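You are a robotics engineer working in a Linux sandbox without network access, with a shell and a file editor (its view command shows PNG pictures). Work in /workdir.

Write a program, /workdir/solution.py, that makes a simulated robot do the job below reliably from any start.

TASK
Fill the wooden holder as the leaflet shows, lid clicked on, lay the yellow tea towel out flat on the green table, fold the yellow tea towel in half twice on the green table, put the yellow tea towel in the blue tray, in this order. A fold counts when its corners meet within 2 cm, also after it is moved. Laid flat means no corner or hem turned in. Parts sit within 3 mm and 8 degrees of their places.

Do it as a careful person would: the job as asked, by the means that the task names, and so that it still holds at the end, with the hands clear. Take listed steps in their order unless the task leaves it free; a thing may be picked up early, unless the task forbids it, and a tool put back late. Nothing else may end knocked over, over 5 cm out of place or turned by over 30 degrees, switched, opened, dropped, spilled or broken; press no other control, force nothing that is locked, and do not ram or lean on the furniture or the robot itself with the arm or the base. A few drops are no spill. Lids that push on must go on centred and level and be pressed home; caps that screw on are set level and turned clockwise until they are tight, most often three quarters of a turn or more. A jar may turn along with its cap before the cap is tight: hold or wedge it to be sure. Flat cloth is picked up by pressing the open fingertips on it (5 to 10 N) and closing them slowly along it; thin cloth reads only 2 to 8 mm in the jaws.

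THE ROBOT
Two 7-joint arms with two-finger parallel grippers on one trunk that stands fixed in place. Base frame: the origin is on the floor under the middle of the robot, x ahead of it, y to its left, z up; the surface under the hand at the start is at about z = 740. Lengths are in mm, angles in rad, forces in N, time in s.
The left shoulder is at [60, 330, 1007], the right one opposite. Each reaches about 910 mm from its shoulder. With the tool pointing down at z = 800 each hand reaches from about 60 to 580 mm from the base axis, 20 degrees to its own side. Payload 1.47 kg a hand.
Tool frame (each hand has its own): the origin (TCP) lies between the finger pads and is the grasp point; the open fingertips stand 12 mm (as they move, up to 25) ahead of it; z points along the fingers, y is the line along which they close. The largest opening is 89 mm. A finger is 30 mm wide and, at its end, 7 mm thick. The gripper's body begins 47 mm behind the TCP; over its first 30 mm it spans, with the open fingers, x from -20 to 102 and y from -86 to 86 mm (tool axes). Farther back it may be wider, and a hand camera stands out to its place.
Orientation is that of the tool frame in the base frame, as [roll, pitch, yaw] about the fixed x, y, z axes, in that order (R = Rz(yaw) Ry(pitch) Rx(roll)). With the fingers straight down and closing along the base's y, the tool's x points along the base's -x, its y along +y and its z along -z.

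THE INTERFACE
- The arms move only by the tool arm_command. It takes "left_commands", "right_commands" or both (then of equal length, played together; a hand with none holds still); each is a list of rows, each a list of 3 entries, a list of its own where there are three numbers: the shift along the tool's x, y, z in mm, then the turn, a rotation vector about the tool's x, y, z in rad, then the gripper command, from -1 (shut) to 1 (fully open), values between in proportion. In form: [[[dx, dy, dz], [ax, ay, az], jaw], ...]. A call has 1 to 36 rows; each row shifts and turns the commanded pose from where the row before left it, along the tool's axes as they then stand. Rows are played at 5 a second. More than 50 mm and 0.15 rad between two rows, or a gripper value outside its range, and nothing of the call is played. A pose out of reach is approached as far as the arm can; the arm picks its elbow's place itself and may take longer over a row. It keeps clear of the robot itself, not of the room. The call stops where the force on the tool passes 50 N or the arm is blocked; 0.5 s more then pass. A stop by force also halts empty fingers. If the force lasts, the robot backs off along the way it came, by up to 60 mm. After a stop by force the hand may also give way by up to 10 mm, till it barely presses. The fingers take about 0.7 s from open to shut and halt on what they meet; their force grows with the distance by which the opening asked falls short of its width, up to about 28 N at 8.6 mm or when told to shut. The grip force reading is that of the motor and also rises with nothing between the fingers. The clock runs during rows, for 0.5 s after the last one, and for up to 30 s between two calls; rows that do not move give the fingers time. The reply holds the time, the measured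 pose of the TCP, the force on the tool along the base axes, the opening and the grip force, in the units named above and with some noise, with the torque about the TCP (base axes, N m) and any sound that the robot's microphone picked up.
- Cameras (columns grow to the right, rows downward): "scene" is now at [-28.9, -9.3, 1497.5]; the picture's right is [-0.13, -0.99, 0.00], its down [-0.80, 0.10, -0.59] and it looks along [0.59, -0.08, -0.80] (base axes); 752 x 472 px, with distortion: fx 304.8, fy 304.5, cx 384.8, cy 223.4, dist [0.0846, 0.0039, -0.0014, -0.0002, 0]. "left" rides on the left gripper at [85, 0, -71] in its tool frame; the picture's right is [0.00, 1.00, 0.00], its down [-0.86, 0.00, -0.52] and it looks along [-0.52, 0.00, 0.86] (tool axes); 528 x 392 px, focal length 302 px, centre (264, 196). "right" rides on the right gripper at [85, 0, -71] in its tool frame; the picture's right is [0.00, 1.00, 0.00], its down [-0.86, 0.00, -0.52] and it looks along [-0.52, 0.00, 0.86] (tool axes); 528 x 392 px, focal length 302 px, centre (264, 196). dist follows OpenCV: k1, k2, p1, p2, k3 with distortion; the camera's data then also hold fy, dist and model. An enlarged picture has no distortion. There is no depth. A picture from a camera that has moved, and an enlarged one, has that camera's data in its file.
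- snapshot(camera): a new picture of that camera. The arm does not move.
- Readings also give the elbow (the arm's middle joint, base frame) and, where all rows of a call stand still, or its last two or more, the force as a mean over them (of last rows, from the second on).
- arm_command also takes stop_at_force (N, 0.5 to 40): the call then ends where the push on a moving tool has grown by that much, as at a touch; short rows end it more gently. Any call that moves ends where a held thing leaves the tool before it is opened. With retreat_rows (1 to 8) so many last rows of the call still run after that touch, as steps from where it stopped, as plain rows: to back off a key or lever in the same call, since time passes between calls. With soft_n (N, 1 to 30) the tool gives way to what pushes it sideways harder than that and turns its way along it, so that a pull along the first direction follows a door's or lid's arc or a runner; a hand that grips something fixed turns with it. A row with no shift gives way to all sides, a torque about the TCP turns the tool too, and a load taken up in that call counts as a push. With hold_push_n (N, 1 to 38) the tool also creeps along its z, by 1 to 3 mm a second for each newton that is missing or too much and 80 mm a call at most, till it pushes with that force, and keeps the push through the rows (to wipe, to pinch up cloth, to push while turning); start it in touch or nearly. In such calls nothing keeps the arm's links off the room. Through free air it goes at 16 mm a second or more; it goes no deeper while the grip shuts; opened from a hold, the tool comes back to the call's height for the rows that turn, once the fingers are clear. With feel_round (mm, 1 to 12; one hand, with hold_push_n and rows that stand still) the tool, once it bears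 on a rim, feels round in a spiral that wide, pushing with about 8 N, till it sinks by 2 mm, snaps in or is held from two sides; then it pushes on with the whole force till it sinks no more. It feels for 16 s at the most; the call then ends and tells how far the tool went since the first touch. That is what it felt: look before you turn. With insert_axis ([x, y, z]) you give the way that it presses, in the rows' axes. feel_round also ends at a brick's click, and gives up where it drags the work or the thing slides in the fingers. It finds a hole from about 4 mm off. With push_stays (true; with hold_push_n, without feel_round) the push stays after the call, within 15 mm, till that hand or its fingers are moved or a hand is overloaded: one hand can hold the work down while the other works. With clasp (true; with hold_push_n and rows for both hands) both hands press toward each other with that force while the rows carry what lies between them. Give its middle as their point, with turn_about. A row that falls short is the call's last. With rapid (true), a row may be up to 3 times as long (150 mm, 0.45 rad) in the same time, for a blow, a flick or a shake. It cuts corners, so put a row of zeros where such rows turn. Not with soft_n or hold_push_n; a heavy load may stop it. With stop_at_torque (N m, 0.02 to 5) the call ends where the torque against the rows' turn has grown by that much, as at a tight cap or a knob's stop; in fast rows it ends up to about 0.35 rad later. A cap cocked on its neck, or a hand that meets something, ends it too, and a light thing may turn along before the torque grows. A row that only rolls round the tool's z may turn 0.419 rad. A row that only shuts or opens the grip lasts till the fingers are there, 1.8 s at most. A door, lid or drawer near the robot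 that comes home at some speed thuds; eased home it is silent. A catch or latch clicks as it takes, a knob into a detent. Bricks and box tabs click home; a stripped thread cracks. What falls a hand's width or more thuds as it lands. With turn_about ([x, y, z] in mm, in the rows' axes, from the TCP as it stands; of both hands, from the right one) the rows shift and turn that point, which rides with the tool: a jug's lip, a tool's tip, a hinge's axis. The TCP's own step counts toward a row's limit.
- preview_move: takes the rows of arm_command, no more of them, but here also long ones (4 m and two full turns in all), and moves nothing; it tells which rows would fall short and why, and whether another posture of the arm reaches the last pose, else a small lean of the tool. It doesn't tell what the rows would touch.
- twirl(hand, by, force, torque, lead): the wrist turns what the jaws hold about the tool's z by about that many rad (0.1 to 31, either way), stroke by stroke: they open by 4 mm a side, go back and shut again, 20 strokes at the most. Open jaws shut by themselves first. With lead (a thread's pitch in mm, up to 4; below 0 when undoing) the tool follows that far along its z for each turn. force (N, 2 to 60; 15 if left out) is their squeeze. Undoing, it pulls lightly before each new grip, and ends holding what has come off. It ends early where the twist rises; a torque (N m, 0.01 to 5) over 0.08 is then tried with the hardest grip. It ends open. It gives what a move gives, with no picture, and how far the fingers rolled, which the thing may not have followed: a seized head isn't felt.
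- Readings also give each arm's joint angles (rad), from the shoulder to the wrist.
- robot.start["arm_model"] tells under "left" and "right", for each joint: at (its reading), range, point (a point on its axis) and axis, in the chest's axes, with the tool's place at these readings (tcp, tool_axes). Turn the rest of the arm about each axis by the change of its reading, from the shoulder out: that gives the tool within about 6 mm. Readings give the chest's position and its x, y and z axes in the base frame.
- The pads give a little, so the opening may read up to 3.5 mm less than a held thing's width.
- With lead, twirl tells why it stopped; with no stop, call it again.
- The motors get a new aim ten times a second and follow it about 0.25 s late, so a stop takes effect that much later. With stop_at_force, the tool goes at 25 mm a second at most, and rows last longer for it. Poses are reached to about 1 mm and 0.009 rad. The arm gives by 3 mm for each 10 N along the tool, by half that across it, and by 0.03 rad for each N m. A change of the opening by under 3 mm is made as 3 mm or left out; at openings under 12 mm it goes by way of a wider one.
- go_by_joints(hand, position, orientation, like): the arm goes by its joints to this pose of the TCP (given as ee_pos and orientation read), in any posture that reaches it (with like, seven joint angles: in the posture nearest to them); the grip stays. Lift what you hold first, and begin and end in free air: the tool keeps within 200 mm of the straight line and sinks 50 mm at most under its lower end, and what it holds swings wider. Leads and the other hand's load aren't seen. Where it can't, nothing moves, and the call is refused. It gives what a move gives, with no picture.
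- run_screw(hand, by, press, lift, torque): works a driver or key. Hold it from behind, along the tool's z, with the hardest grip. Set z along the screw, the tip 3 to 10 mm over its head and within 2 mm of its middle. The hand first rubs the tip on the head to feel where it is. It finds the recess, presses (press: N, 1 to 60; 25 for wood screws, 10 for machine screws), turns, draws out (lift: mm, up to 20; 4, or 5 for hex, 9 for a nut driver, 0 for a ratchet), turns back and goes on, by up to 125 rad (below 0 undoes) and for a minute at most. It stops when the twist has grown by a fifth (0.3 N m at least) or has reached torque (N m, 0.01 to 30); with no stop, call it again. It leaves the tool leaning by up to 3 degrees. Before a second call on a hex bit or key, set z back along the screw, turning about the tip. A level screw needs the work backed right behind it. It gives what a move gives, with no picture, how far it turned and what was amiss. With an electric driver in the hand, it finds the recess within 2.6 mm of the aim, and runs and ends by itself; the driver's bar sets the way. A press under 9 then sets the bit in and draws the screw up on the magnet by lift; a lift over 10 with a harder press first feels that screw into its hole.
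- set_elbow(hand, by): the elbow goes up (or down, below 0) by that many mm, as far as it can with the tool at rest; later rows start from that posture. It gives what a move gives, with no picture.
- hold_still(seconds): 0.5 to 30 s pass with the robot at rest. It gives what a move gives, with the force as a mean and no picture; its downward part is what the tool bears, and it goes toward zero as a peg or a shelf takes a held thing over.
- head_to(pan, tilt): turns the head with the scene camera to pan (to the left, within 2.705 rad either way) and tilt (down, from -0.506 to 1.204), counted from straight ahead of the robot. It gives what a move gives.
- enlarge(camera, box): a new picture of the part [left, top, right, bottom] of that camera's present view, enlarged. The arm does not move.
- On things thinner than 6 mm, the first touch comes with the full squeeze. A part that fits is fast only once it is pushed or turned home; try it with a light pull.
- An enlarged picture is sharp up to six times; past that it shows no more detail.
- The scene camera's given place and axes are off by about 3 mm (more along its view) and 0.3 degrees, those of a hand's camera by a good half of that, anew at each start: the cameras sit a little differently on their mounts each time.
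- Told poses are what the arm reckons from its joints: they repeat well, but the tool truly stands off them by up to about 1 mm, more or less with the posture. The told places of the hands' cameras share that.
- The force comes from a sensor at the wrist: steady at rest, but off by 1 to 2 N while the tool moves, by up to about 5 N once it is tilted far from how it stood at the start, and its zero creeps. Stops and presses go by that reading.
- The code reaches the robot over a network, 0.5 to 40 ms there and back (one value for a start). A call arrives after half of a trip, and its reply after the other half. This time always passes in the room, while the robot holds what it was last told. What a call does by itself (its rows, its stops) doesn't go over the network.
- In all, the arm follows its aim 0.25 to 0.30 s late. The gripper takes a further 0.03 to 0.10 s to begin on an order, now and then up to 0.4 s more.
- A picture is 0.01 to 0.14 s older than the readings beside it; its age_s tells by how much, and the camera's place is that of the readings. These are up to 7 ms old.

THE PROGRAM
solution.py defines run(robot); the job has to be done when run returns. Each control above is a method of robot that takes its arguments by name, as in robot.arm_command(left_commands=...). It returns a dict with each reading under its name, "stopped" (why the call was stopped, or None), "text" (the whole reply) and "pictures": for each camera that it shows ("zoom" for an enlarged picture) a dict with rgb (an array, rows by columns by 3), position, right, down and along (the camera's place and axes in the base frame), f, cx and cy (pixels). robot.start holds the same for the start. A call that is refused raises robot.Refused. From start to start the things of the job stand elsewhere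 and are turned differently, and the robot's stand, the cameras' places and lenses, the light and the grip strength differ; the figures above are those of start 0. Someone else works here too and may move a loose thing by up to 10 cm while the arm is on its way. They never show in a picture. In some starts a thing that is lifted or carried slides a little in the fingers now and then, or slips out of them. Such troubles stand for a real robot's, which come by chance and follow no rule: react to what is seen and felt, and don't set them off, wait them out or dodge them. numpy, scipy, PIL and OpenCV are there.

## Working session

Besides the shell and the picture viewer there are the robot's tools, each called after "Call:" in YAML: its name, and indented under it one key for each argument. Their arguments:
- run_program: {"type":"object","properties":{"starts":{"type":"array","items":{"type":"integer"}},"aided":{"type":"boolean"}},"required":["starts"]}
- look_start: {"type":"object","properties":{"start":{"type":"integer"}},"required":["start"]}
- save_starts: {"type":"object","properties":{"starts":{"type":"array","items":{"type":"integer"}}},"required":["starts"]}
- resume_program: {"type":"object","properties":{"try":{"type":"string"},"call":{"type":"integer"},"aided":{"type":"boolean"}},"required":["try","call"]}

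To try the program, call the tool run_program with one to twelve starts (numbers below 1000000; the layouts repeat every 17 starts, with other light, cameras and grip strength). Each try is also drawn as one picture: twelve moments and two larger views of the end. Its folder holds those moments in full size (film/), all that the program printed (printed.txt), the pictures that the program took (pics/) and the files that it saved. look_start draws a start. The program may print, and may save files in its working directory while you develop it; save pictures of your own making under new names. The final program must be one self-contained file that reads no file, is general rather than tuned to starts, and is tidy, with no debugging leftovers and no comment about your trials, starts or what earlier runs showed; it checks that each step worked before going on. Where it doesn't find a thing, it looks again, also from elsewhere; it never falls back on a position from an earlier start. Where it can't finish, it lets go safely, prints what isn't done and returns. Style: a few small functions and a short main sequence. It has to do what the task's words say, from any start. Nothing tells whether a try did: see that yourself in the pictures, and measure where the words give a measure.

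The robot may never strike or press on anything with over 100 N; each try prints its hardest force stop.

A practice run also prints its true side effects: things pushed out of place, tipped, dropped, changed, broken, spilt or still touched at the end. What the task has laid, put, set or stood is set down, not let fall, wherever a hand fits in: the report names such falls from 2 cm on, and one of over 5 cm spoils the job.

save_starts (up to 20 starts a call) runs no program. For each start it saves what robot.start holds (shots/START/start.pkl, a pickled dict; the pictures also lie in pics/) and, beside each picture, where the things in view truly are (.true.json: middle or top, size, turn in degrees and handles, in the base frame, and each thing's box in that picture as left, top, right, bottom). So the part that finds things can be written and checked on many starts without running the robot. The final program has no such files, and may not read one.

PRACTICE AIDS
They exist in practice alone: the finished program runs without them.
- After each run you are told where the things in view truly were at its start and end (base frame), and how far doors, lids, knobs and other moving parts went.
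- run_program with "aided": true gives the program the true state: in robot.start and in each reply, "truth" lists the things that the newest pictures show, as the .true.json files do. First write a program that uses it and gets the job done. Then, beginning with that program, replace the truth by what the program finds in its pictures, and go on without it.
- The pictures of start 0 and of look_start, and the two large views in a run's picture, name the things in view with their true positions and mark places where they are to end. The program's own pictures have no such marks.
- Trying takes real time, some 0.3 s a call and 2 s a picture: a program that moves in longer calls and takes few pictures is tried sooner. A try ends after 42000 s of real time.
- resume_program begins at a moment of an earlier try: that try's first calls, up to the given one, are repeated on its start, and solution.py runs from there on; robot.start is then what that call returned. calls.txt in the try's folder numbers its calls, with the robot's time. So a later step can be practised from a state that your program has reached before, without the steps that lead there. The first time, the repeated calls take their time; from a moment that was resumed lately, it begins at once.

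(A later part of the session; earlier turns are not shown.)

View /workdir/view/m.png

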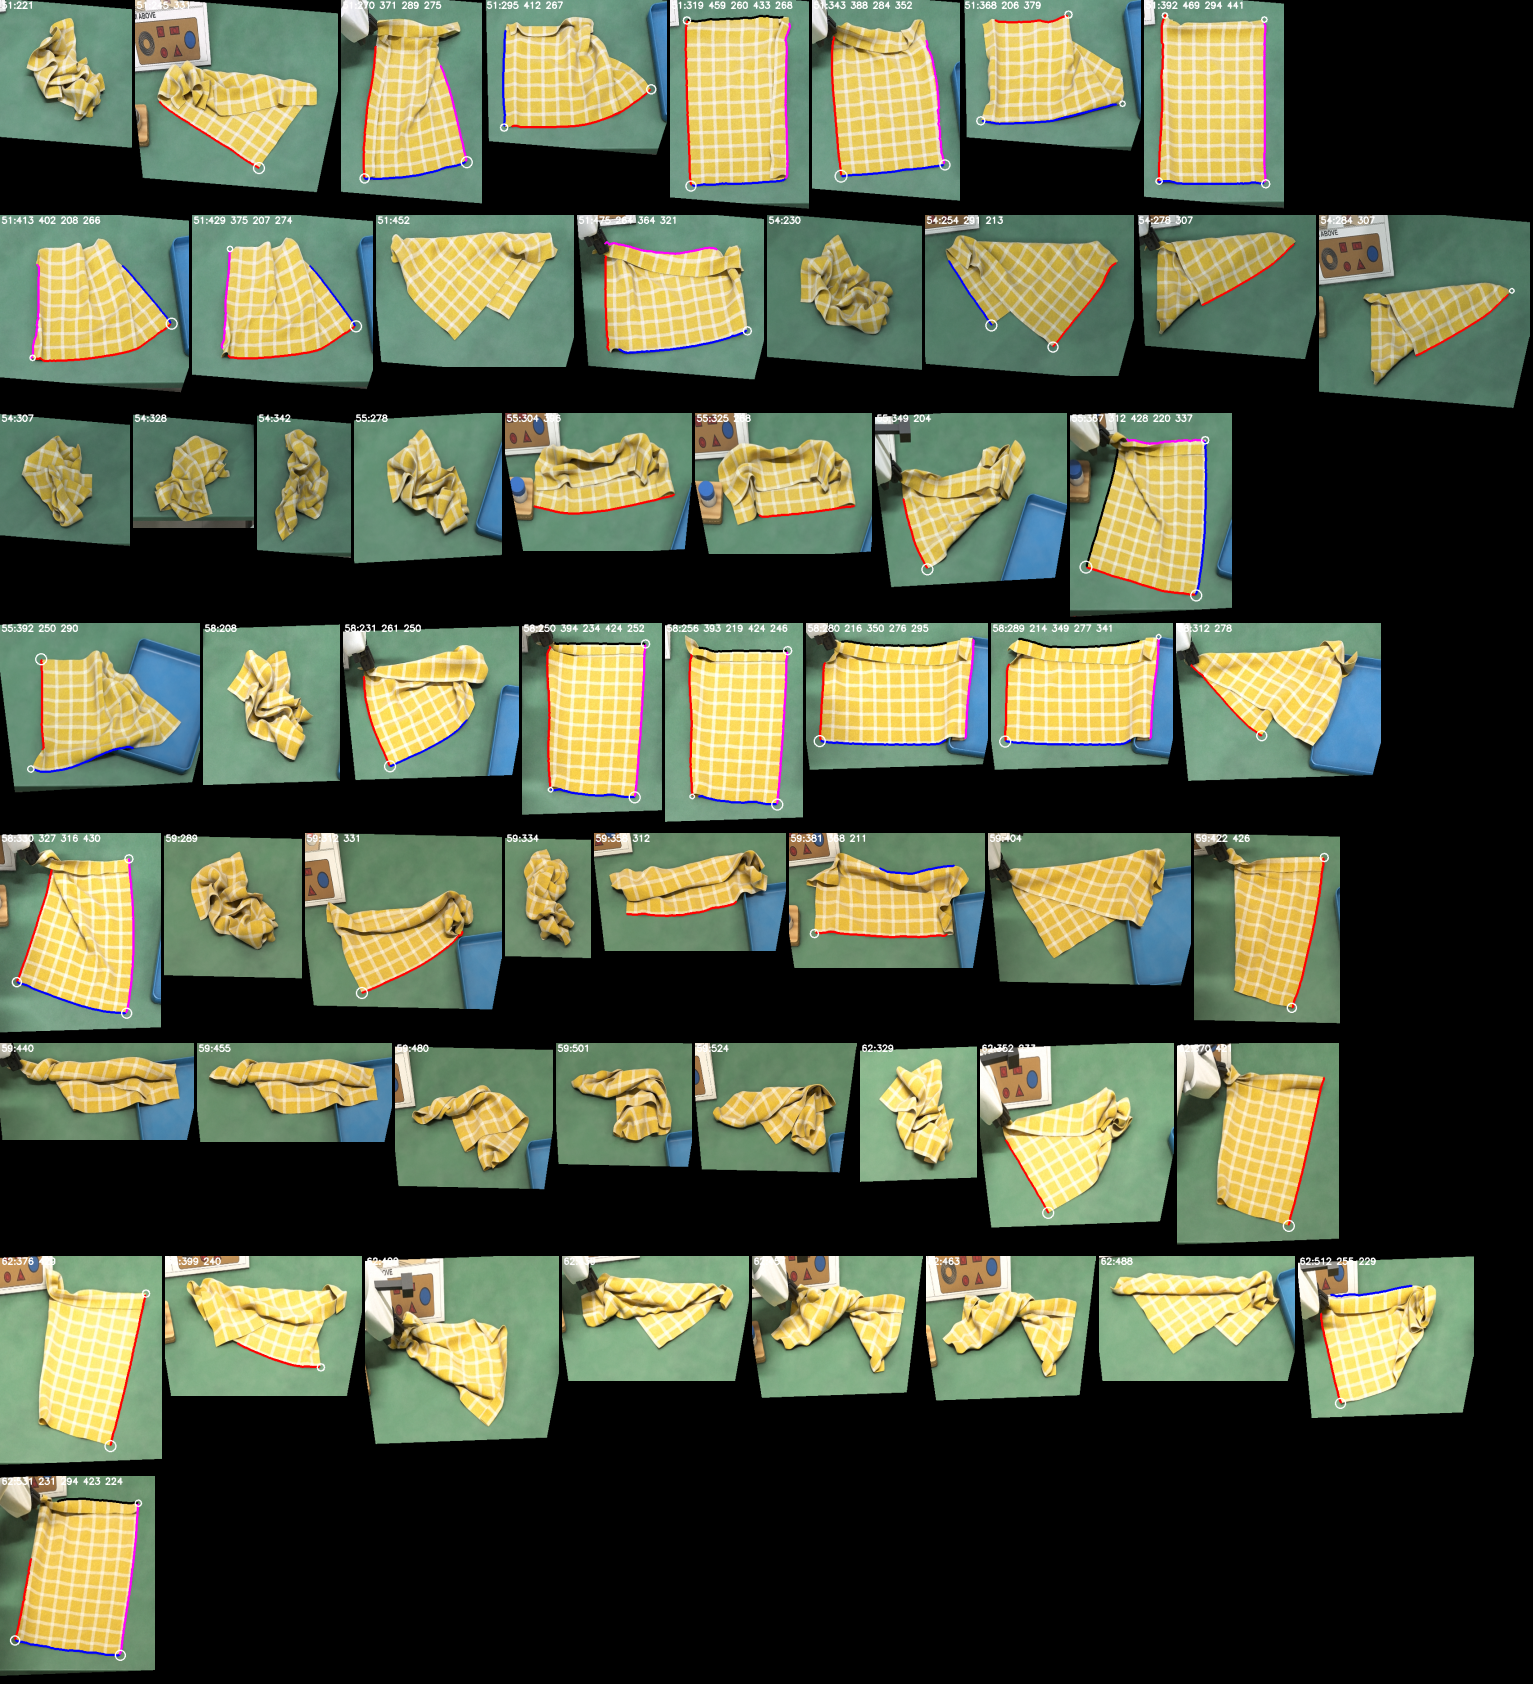

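```bash
cd /workdir; wc -l dev/*.py; cat dev/build.sh; cat dev/base.py
```

```text
   246 dev/base.py
   144 dev/cloth.py
   140 dev/cloth0.py
   142 dev/cloth4.py
    57 dev/dbg.py
    26 dev/e1.py
    32 dev/e10.py
    32 dev/e11.py
    40 dev/e12.py
    17 dev/e13.py
    42 dev/e14.py
    32 dev/e15.py
    60 dev/e16.py
    34 dev/e2.py
    10 dev/e3.py
    14 dev/e4.py
    19 dev/e5.py
    15 dev/e6.py
    22 dev/e7.py
    40 dev/e8.py
    47 dev/e9.py
     4 dev/edit.py
    74 dev/explib.py
   103 dev/fit.py
   364 dev/holder.py
   347 dev/holder0.py
    34 dev/kin.py
    29 dev/m1.py
    43 dev/m10.py
     9 dev/m11.py
    23 dev/m12.py
    31 dev/m13.py
     8 dev/m14.py
    10 dev/m15.py
    17 dev/m16.py
    19 dev/m17.py
    19 dev/m18.py
    11 dev/m19.py
    51 dev/m2.py
    19 dev/m20.py
    19 dev/m21.py
     6 dev/m22.py
    22 dev/m23.py
    14 dev/m24.py
    17 dev/m25.py
    20 dev/m3.py
    36 dev/m4.py
    10 dev/m5.py
     9 dev/m6.py
     5 dev/m7.py
    15 dev/m8.py
    28 dev/m9.py
    38 dev/mock.py
    16 dev/mont.py
    36 dev/off.py
   247 dev/parts.py
   515 dev/towel.py
   324 dev/towel0.py
   369 dev/towel1.py
   382 dev/towel2.py
   450 dev/towel3.py
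   515 dev/towel4.py
  5519 total
cd /workdir/dev; cat base.py fit.py parts.py holder.py cloth.py towel.py dbg.py $1 > ../solution.py; python3 -m py_compile ../solution.py
from dataclasses import dataclass
from itertools import permutations, product

import cv2
import numpy as np
from scipy import ndimage
from scipy.optimize import least_squares
from scipy.spatial.transform import Rotation

TABLE = 740.0
SHOULDER = {"left": np.array([60.0, 330.0]), "right": np.array([60.0, -330.0])}
SIDE = {"left": 1, "right": -1}
OTHER = {"left": "right", "right": "left"}
FULL_GAP = 89.0


def finger_reach(gap):
    """How far the fingertips stand ahead of the TCP at this opening."""
    return np.interp(gap, [0, 15, 30, 50, 70, 89], [24.5, 25.2, 24.8, 22.9, 18.6, 12.3])


class Trouble(Exception):
    """A step cannot be finished."""


# ---------------------------------------------------------------- geometry

def unit(v):
    return np.asarray(v, float) / (np.linalg.norm(v) + 1e-9)


def heading(angle):
    return np.array([np.cos(angle), np.sin(angle)])


def angle_of(v):
    return np.arctan2(v[1], v[0])


def wrap(angle, period=2 * np.pi):
    return (angle + period / 2) % period - period / 2


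def turned(points, angle):
    c, s = np.cos(angle), np.sin(angle)
    return np.asarray(points, float) @ np.array([[c, s], [-s, c]])


def at_height(points, z):
    points = np.asarray(points, float)
    return np.concatenate([points, np.broadcast_to(z, points.shape[:-1])[..., None]], -1)


def pose(xy, z, turn, lean=(0, 0)):
    """A hand pose: place, heading of the camera's side, and the fingers' lean from straight down."""
    return np.array([xy[0], xy[1], z, turn, lean[0], lean[1]], float)


def frame(p):
    return (Rotation.from_rotvec([p[5], -p[4], 0]) * Rotation.from_euler("z", p[3])).as_matrix()


def pose_of(place, axes, near_turn):
    lean = -unit(axes[:2, 2]) * np.arccos(np.clip(axes[2, 2], -1, 1))
    turn = angle_of(Rotation.from_rotvec([-lean[1], lean[0], 0]).apply(axes[:, 0]))
    return pose(place, place[2], near_turn + wrap(turn - near_turn), lean)


def tool_axes(p):
    return frame(p) * [1, -1, -1]


def placed(p, points):
    return p[:3] + np.asarray(points, float) @ frame(p).T


def carried(p, old, new):
    """Where pose p comes to be when something fixed to it goes from pose old to pose new."""
    change = frame(new) @ frame(old).T
    return pose_of(new[:3] + change @ (p - old)[:3], change @ frame(p), p[3] + new[3] - old[3])


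def raised(p, by):
    return p + [0, 0, by, 0, 0, 0]


def bearing(hand, xy):
    """The heading at which the wrist is in the middle of its range."""
    return angle_of(np.asarray(xy[:2]) - SHOULDER[hand])


def in_reach(hand, p, spare=15):
    """Whether the wrist is near enough to the shoulder at this pose."""
    fingers = tool_axes(p)[:, 2]
    flange = p[:3] - 247 * fingers - at_height(SHOULDER[hand], 1007)
    along = flange @ fingers
    return np.hypot(along, np.linalg.norm(flange - along * fingers) - 76) < 645 - spare


def upright(hand, xy, z, turn=None, lean=(0, 0)):
    """A pose in reach, with the fingers as near to upright, or to the given lean, as may be."""
    outward = bearing(hand, xy)
    turn = outward if turn is None else outward + wrap(turn - outward)
    for stoop in np.arange(0, 1.0, 0.025):
        p = pose(xy, z, turn, lean + stoop * heading(outward))
        if in_reach(hand, p):
            break
    return p


def tips_at(p, place, gap):
    """The pose p shifted so that the fingertips are at the place."""
    return p + np.r_[place - placed(p, [0, 0, -finger_reach(gap)]), 0, 0, 0]


# ---------------------------------------------------------------- cameras

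class View:
    """A picture with its camera."""

    def __init__(self, picture):
        self.rgb = picture["rgb"]
        self.eye = np.array(picture["position"], float)
        axes = np.array([picture["right"], picture["down"], picture["along"]], float)
        self.axes = Rotation.from_matrix(axes).as_matrix()
        self.focal = np.array([picture["f"], picture.get("fy", picture["f"])])
        self.centre = np.array([picture["cx"], picture["cy"]]) - 0.5
        self.k1 = picture["dist"][0] if "dist" in picture else 0.0

    def pixels(self, points):
        local = (np.asarray(points, float) - self.eye) @ self.axes.T
        flat = local[..., :2] / np.maximum(local[..., 2:], 1.0)
        return self.centre + self.focal * flat * (1 + self.k1 * (flat ** 2).sum(-1, keepdims=True))

    def on_plane(self, pixels, z):
        flat = (np.asarray(pixels, float) - self.centre) / self.focal
        flat = flat / (1 + self.k1 * (flat ** 2).sum(-1, keepdims=True))
        rays = at_height(flat, 1.0) @ self.axes
        return self.eye[:2] + rays[..., :2] * (z - self.eye[2]) / rays[..., 2:]


# ---------------------------------------------------------------- the robot

class Rig:
    """The robot, moved by absolute poses and finger gaps."""

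    def __init__(self, robot):
        self.robot = robot
        self.state = robot.start
        self.gap = {hand: FULL_GAP if self.width(hand) > 80 else 0.0 for hand in SIDE}
        self.sounds, self.parked = [], set()
        self.scene_error = np.zeros(3)

    def width(self, hand):
        return self.state[hand + "_grip_width"]

    def force(self, hand):
        return np.array(self.state[hand + "_contact_force"])

    def pose(self, hand):
        place = self.state[hand + "_ee_pos"]
        axes = Rotation.from_euler("xyz", self.state[hand + "_orientation"]).as_matrix()
        wrist = bearing(hand, place) + SIDE[hand] * self.state[hand + "_joint angles"][6]
        return pose_of(place, axes * [1, -1, -1], wrist)

    def play(self, paths, **options):
        """Plays lists of (pose, gap), one entry a row; tells whether the robot stopped early."""
        rows = {}
        for hand, path in paths.items():
            last, rows[hand] = self.pose(hand), []
            for p, gap in path:
                axes = tool_axes(last)
                turn = Rotation.from_matrix(axes.T @ tool_axes(p)).as_rotvec()
                jaw = float(np.clip(2 * gap / FULL_GAP - 1, -1, 1))
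                rows[hand].append([((p - last)[:3] @ axes).round(4).tolist(), turn.round(6).tolist(), jaw])
                last = p
        for first in range(0, len(path), 36):
            commands = {hand + "_commands": rows[hand][first:first + 36] for hand in rows}
            self.state = self.robot.arm_command(**commands, **options)
            self.parked -= set(paths)
            self.sounds += [line for line in self.state["text"].splitlines() if line.startswith("heard")]
            self.gap.update({hand: paths[hand][first:first + 36][-1][1] for hand in paths})
            astray = max(np.linalg.norm((self.pose(hand) - paths[hand][first:first + 36][-1][0])[:3]) for hand in paths)
            if astray > 20 and not self.state["stopped"] and "hold_push_n" not in options:
                note("ASTRAY", astray, {h: self.pose(h) - paths[h][first:first + 36][-1][0] for h in paths}, self.state["text"].splitlines()[-1][:200])
            if self.state["stopped"] or astray > 25:
                return True
        return False

    def move(self, goals, gap=None, step=45.0, rest=0, **options):
        """Takes each hand in goals through its pose or list of poses, all hands in step."""
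        legs = {hand: np.vstack([self.pose(hand), goal]) for hand, goal in goals.items()}
        paths = {hand: [] for hand in goals}
        for spans in zip(*(np.diff(leg, axis=0) for leg in legs.values())):
            count = max(max(np.linalg.norm(s[:3]) / step, (abs(s[3]) + np.linalg.norm(s[4:])) / 0.14) for s in spans)
            count = max(1, int(np.ceil(count)))
            for (hand, path), span in zip(paths.items(), spans):
                start = path[-1] if path else legs[hand][0]
                path += [start + span * k / count for k in range(1, count + 1)]
        return self.play({hand: [(p, self.gap[hand] if gap is None else gap) for p in path + path[-1:] * rest]
                          for hand, path in paths.items()}, **options)

    def rise(self, hand, z=TABLE + 130):
        now = self.pose(hand)
        if now[2] < z - 5:
            self.move({hand: upright(hand, now, z, now[3])})

    def look(self, hand, xy, height):
        """The hand camera's view from above a place, with the fingers open."""
        self.rise(hand)
        self.move({hand: upright(hand, xy, TABLE + height)}, gap=FULL_GAP, rest=1)
        return self.view(hand)

    def park(self, hand):
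        """Takes an empty hand out of the head's view of the table."""
        if hand in self.parked:
            return
        self.rise(hand)
        goal = pose((270, 540 * SIDE[hand]), 1020, 0.8 * SIDE[hand])
        for _ in range(2):
            try:
                self.state = self.robot.go_by_joints(
                    hand=hand, position=goal[:3].tolist(), like=[-0.8, -0.6, 0, 2.5, 0, 1.25, 0],
                    orientation=Rotation.from_matrix(tool_axes(goal)).as_euler("xyz").tolist())
                break
            except self.robot.Refused:
                note("PARK refused")
                self.move({hand: [upright(hand, (400, 330 * SIDE[hand]), 1000), goal]})
        self.parked.add(hand)

    def corrected(self, camera, picture):
        view = View(picture)
        view.eye -= self.scene_error * (camera == "scene")
        return view

    def view(self, camera):
        return self.corrected(camera, self.robot.snapshot(camera=camera)["pictures"][camera])

    def close_view(self, camera, whole, points):
        """An enlarged picture that just holds the points; whole is a present view of that camera."""
        pixels = whole.pixels(points).reshape(-1, 2)
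        size = np.array(whole.rgb.shape[1::-1])
        half = size / 2 * np.clip((np.ptp(pixels, axis=0) / size).max(), 1 / 6, 1)
        middle = np.clip((pixels.min(0) + pixels.max(0)) / 2, half, size - half)
        box = [int(round(v)) for v in (*(middle - half), *(middle + half))]
        return self.corrected(camera, self.robot.enlarge(camera=camera, box=box)["pictures"]["zoom"])
```

```bash
cd /workdir; cat dev/cloth.py
```

```text
# ---------------------------------------------------------------- seeing the towel

TOWEL = (445.0, 308.0)
TRUE_CORNER = 0.35  # from this quality on, a pointed place is most likely a corner of the hems


class Lost(Exception):
    """The towel is not in the fingers, or not where it should be."""


@dataclass
class Corner:
    xy: np.ndarray
    outward: float  # heading of its tip
    quality: float  # near 1 for a corner of the hems that lies flat and bare


class Cloth:
    """What a picture shows of the towel, laid onto the table's level."""

    def __init__(self, view, low, high, cell=1.25):
        self.grid = grid = Map(low, high, cell)
        colour, (red, blue) = colours(view), tints(view)

        def layer(image):
            return grid.layer(view, image, TABLE + 1)

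        yellow = ndimage.binary_opening(layer(colour["yellow"]) > 0.5, iterations=round(2.5 / cell))
        self.ground = layer(colour["green"] | colour["blue"]) > 0.5
        near_yellow = ndimage.distance_transform_edt(~yellow) * grid.cell < 13
        cloth = (layer((red > -0.14) & (red < 0.5)) > 0.5) & near_yellow
        self.mask = ndimage.binary_fill_holes(largest_patch(ndimage.binary_opening(cloth, iterations=2)))
        self.area = self.mask.sum() * grid.cell ** 2
        self.green, self.blue = layer(colour["green"]) > 0.5, layer(colour["blue"]) > 0.5
        self.light = np.log(layer(view.rgb[..., 0]) + 6)
        along_x, along_y = np.gradient(ndimage.gaussian_filter(layer(blue), 1))
        self.weave = (along_x + 1j * along_y) ** 4 / (along_x ** 2 + along_y ** 2 + 1e-9)
        self.corners = self.find_corners() if self.area > 1000 and cell < 2 else []

    def outline(self):
        """Points around the towel, counterclockwise and a millimetre apart."""
        cells = max(cv2.findContours(np.uint8(self.mask), cv2.RETR_EXTERNAL, cv2.CHAIN_APPROX_NONE)[0], key=len)
        points = ndimage.gaussian_filter1d(self.grid.xy[cells[:, 0, 1], cells[:, 0, 0]], 1.5, axis=0, mode="wrap")
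        points = points[::int(np.sign(cv2.contourArea(np.float32(points), oriented=True)))]
        run = np.r_[0, np.linalg.norm(np.diff(points, axis=0), axis=1).cumsum()]
        return np.column_stack([np.interp(np.arange(run[-1]), run, column) for column in points.T])

    def find_corners(self):
        """The pointed places of the outline, the most corner-like first."""
        points = self.outline()
        back, ahead = np.roll(points, 25, axis=0) - points, np.roll(points, -25, axis=0) - points
        depth = np.linalg.norm(back + ahead, axis=1) * self.grid.value(self.mask, points + (back + ahead) / 3)
        tips = np.flatnonzero((depth > 14) & (depth == ndimage.maximum_filter1d(depth, 41, mode="wrap")))
        return sorted((self.judge(np.roll(points, -tip, axis=0)) for tip in tips), key=lambda corner: -corner.quality)

    def judge(self, points):
        """Rates the first of the outline's points: straight hems at a right angle, square to the check, no creases."""
        hems = points[6:42], points[:-42:-1][5:]
        ways = [unit(hem[18:].mean(0) - hem[:18].mean(0)) for hem in hems]
        normals = np.array([turned(way, np.pi / 2) for way in ways])
        crooked = max(np.std(hem @ normal) for hem, normal in zip(hems, normals))
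        skew, outward = np.arcsin(ways[0] @ ways[1]), angle_of(-ways[0] - ways[1])
        xy = np.linalg.lstsq(normals, [hem.mean(0) @ normal for hem, normal in zip(hems, normals)], rcond=None)[0]
        if np.linalg.norm(xy - points[0]) > 8:
            xy = points[0]
        inside = self.grid.filled(xy + np.array([[5, 5], [48, 5], [38, 38], [5, 48]]) @ ways) & self.mask
        if inside.sum() < 100:
            return Corner(points[0], outward, 0.0)
        square = -(self.weave[inside].sum() * np.exp(-4j * outward)).real / abs(self.weave[inside]).sum()
        bare = self.grid.value(self.ground, xy + np.vstack([np.outer(np.arange(0, 40, 4), a) - 6 * b
                                                            for a, b in (ways, ways[::-1])])).mean()
        faults = [crooked / 1.0, skew / 0.35, (1 - square) / 0.5, self.light[inside].std() / 0.12, (1 - bare) / 0.3]
        corner = Corner(xy, outward, 1 / (1 + np.sum(np.square(faults))))
        corner.faults = np.array(faults)
        return corner

    def places(self):
        """The corners, and further places all along the outline."""
        points = self.outline()
        across = turned(np.roll(points, 15, axis=0) - np.roll(points, -15, axis=0), np.pi / 2)
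        across *= np.sign(np.sum(across * (points - points.mean(0))))
        return self.corners + [Corner(xy, angle_of(way), 0.0) for xy, way in zip(points[::70], across[::70])]

    def frame(self):
        """The corners of the smallest rectangle around the towel."""
        return cv2.boxPoints(cv2.minAreaRect(np.float32(self.grid.xy[self.mask]))).astype(float)

    def hems(self):
        """Stretches of the outline that are straight and run with the check: their points and their two corners."""
        points = self.outline()
        back, ahead = points - np.roll(points, 18, axis=0), np.roll(points, -18, axis=0) - points
        way, bend = angle_of((back + ahead).T), wrap(angle_of(ahead.T) - angle_of(back.T))
        inside = points + 26 * heading(way + np.pi / 2).T
        core = self.weave * ndimage.binary_erosion(self.mask, iterations=3)
        real, imaginary, weight = (self.grid.value(ndimage.gaussian_filter(layer, 15 / self.grid.cell), inside)
                                   for layer in (core.real, core.imag, abs(core)))
        even = (abs(bend) < 0.45) & (((real + 1j * imaginary) * np.exp(-4j * way)).real > 0.15 * weight)
        points, even = (np.roll(values, -abs(bend).argmax(), axis=0) for values in (points, even))
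        hems = []
        for run, in ndimage.find_objects(ndimage.label(even)[0]):
            hem = points[max(run.start - 12, 0):run.stop + 12]
            if len(hem) > 200:
                hems.append((hem, [self.corner_near(end) for end in hem[[0, -1]]]))
        return hems

    def corner_near(self, xy):
        return next((corner for corner in self.corners if np.linalg.norm(corner.xy - xy) < 25), Corner(xy, 0.0, 0.0))

    def tips(self):
        """The outline's four outermost points in the order near left, near right, far right, far left."""
        frame, points = self.frame(), self.outline()
        ways = [unit(unit(frame[k] - frame[k - 1]) + unit(frame[k] - frame[k - 3])) for k in range(4)]
        ways.sort(key=lambda way: (angle_of(way) - np.pi / 2) % (2 * np.pi))
        return np.array([points[np.argmax(points @ way)] for way in ways])

    def lengths(self):
        """Lengths of the near, right, far and left side."""
        return np.linalg.norm(self.tips() - np.roll(self.tips(), -1, axis=0), axis=1)

    def sides(self):
        """The middles of the near, right, far and left side."""
        middles = (self.tips() + np.roll(self.tips(), -1, axis=0)) / 2
        return [Corner(xy, angle_of(xy - middles[k - 2]), 1.0) for k, xy in enumerate(middles)]

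    def middle_of(self, side):
        """Where this picture shows the middle of the side; None if it is not near that place."""
        depth, along = turned(self.grid.xy[self.mask] - side.xy, -side.outward).T
        hem = depth[abs(along) < 15].max(initial=-np.inf)
        if abs(hem) > 35:
            return None
        band = along[(depth < hem - 20) & (depth > hem - 70)]
        shift, length = band.mean(), np.sqrt(12) * band.std()
        note("   band", length, shift)
        if length > TOWEL[0] - 30:  # a long side's slack is in its far half, where it was let go
            shift -= np.sin(side.outward) * (458 - length) / 2
        return side.xy + turned([hem, shift], side.outward) if abs(shift) < 25 else None

    def is_folded(self, times):
        """Whether the towel has the outline that it should have after so many folds, with nothing turned in."""
        width, depth = [TOWEL[::-1], (TOWEL[1], TOWEL[0] / 2), (TOWEL[1] / 2, TOWEL[0] / 2)][times]
        over = self.lengths() - [width, depth] * 2
        return over.min() > (-14, -16, -25)[times] and over.max() < (20, 20, 35)[times] and self.area > 0.96 * width * depth
```

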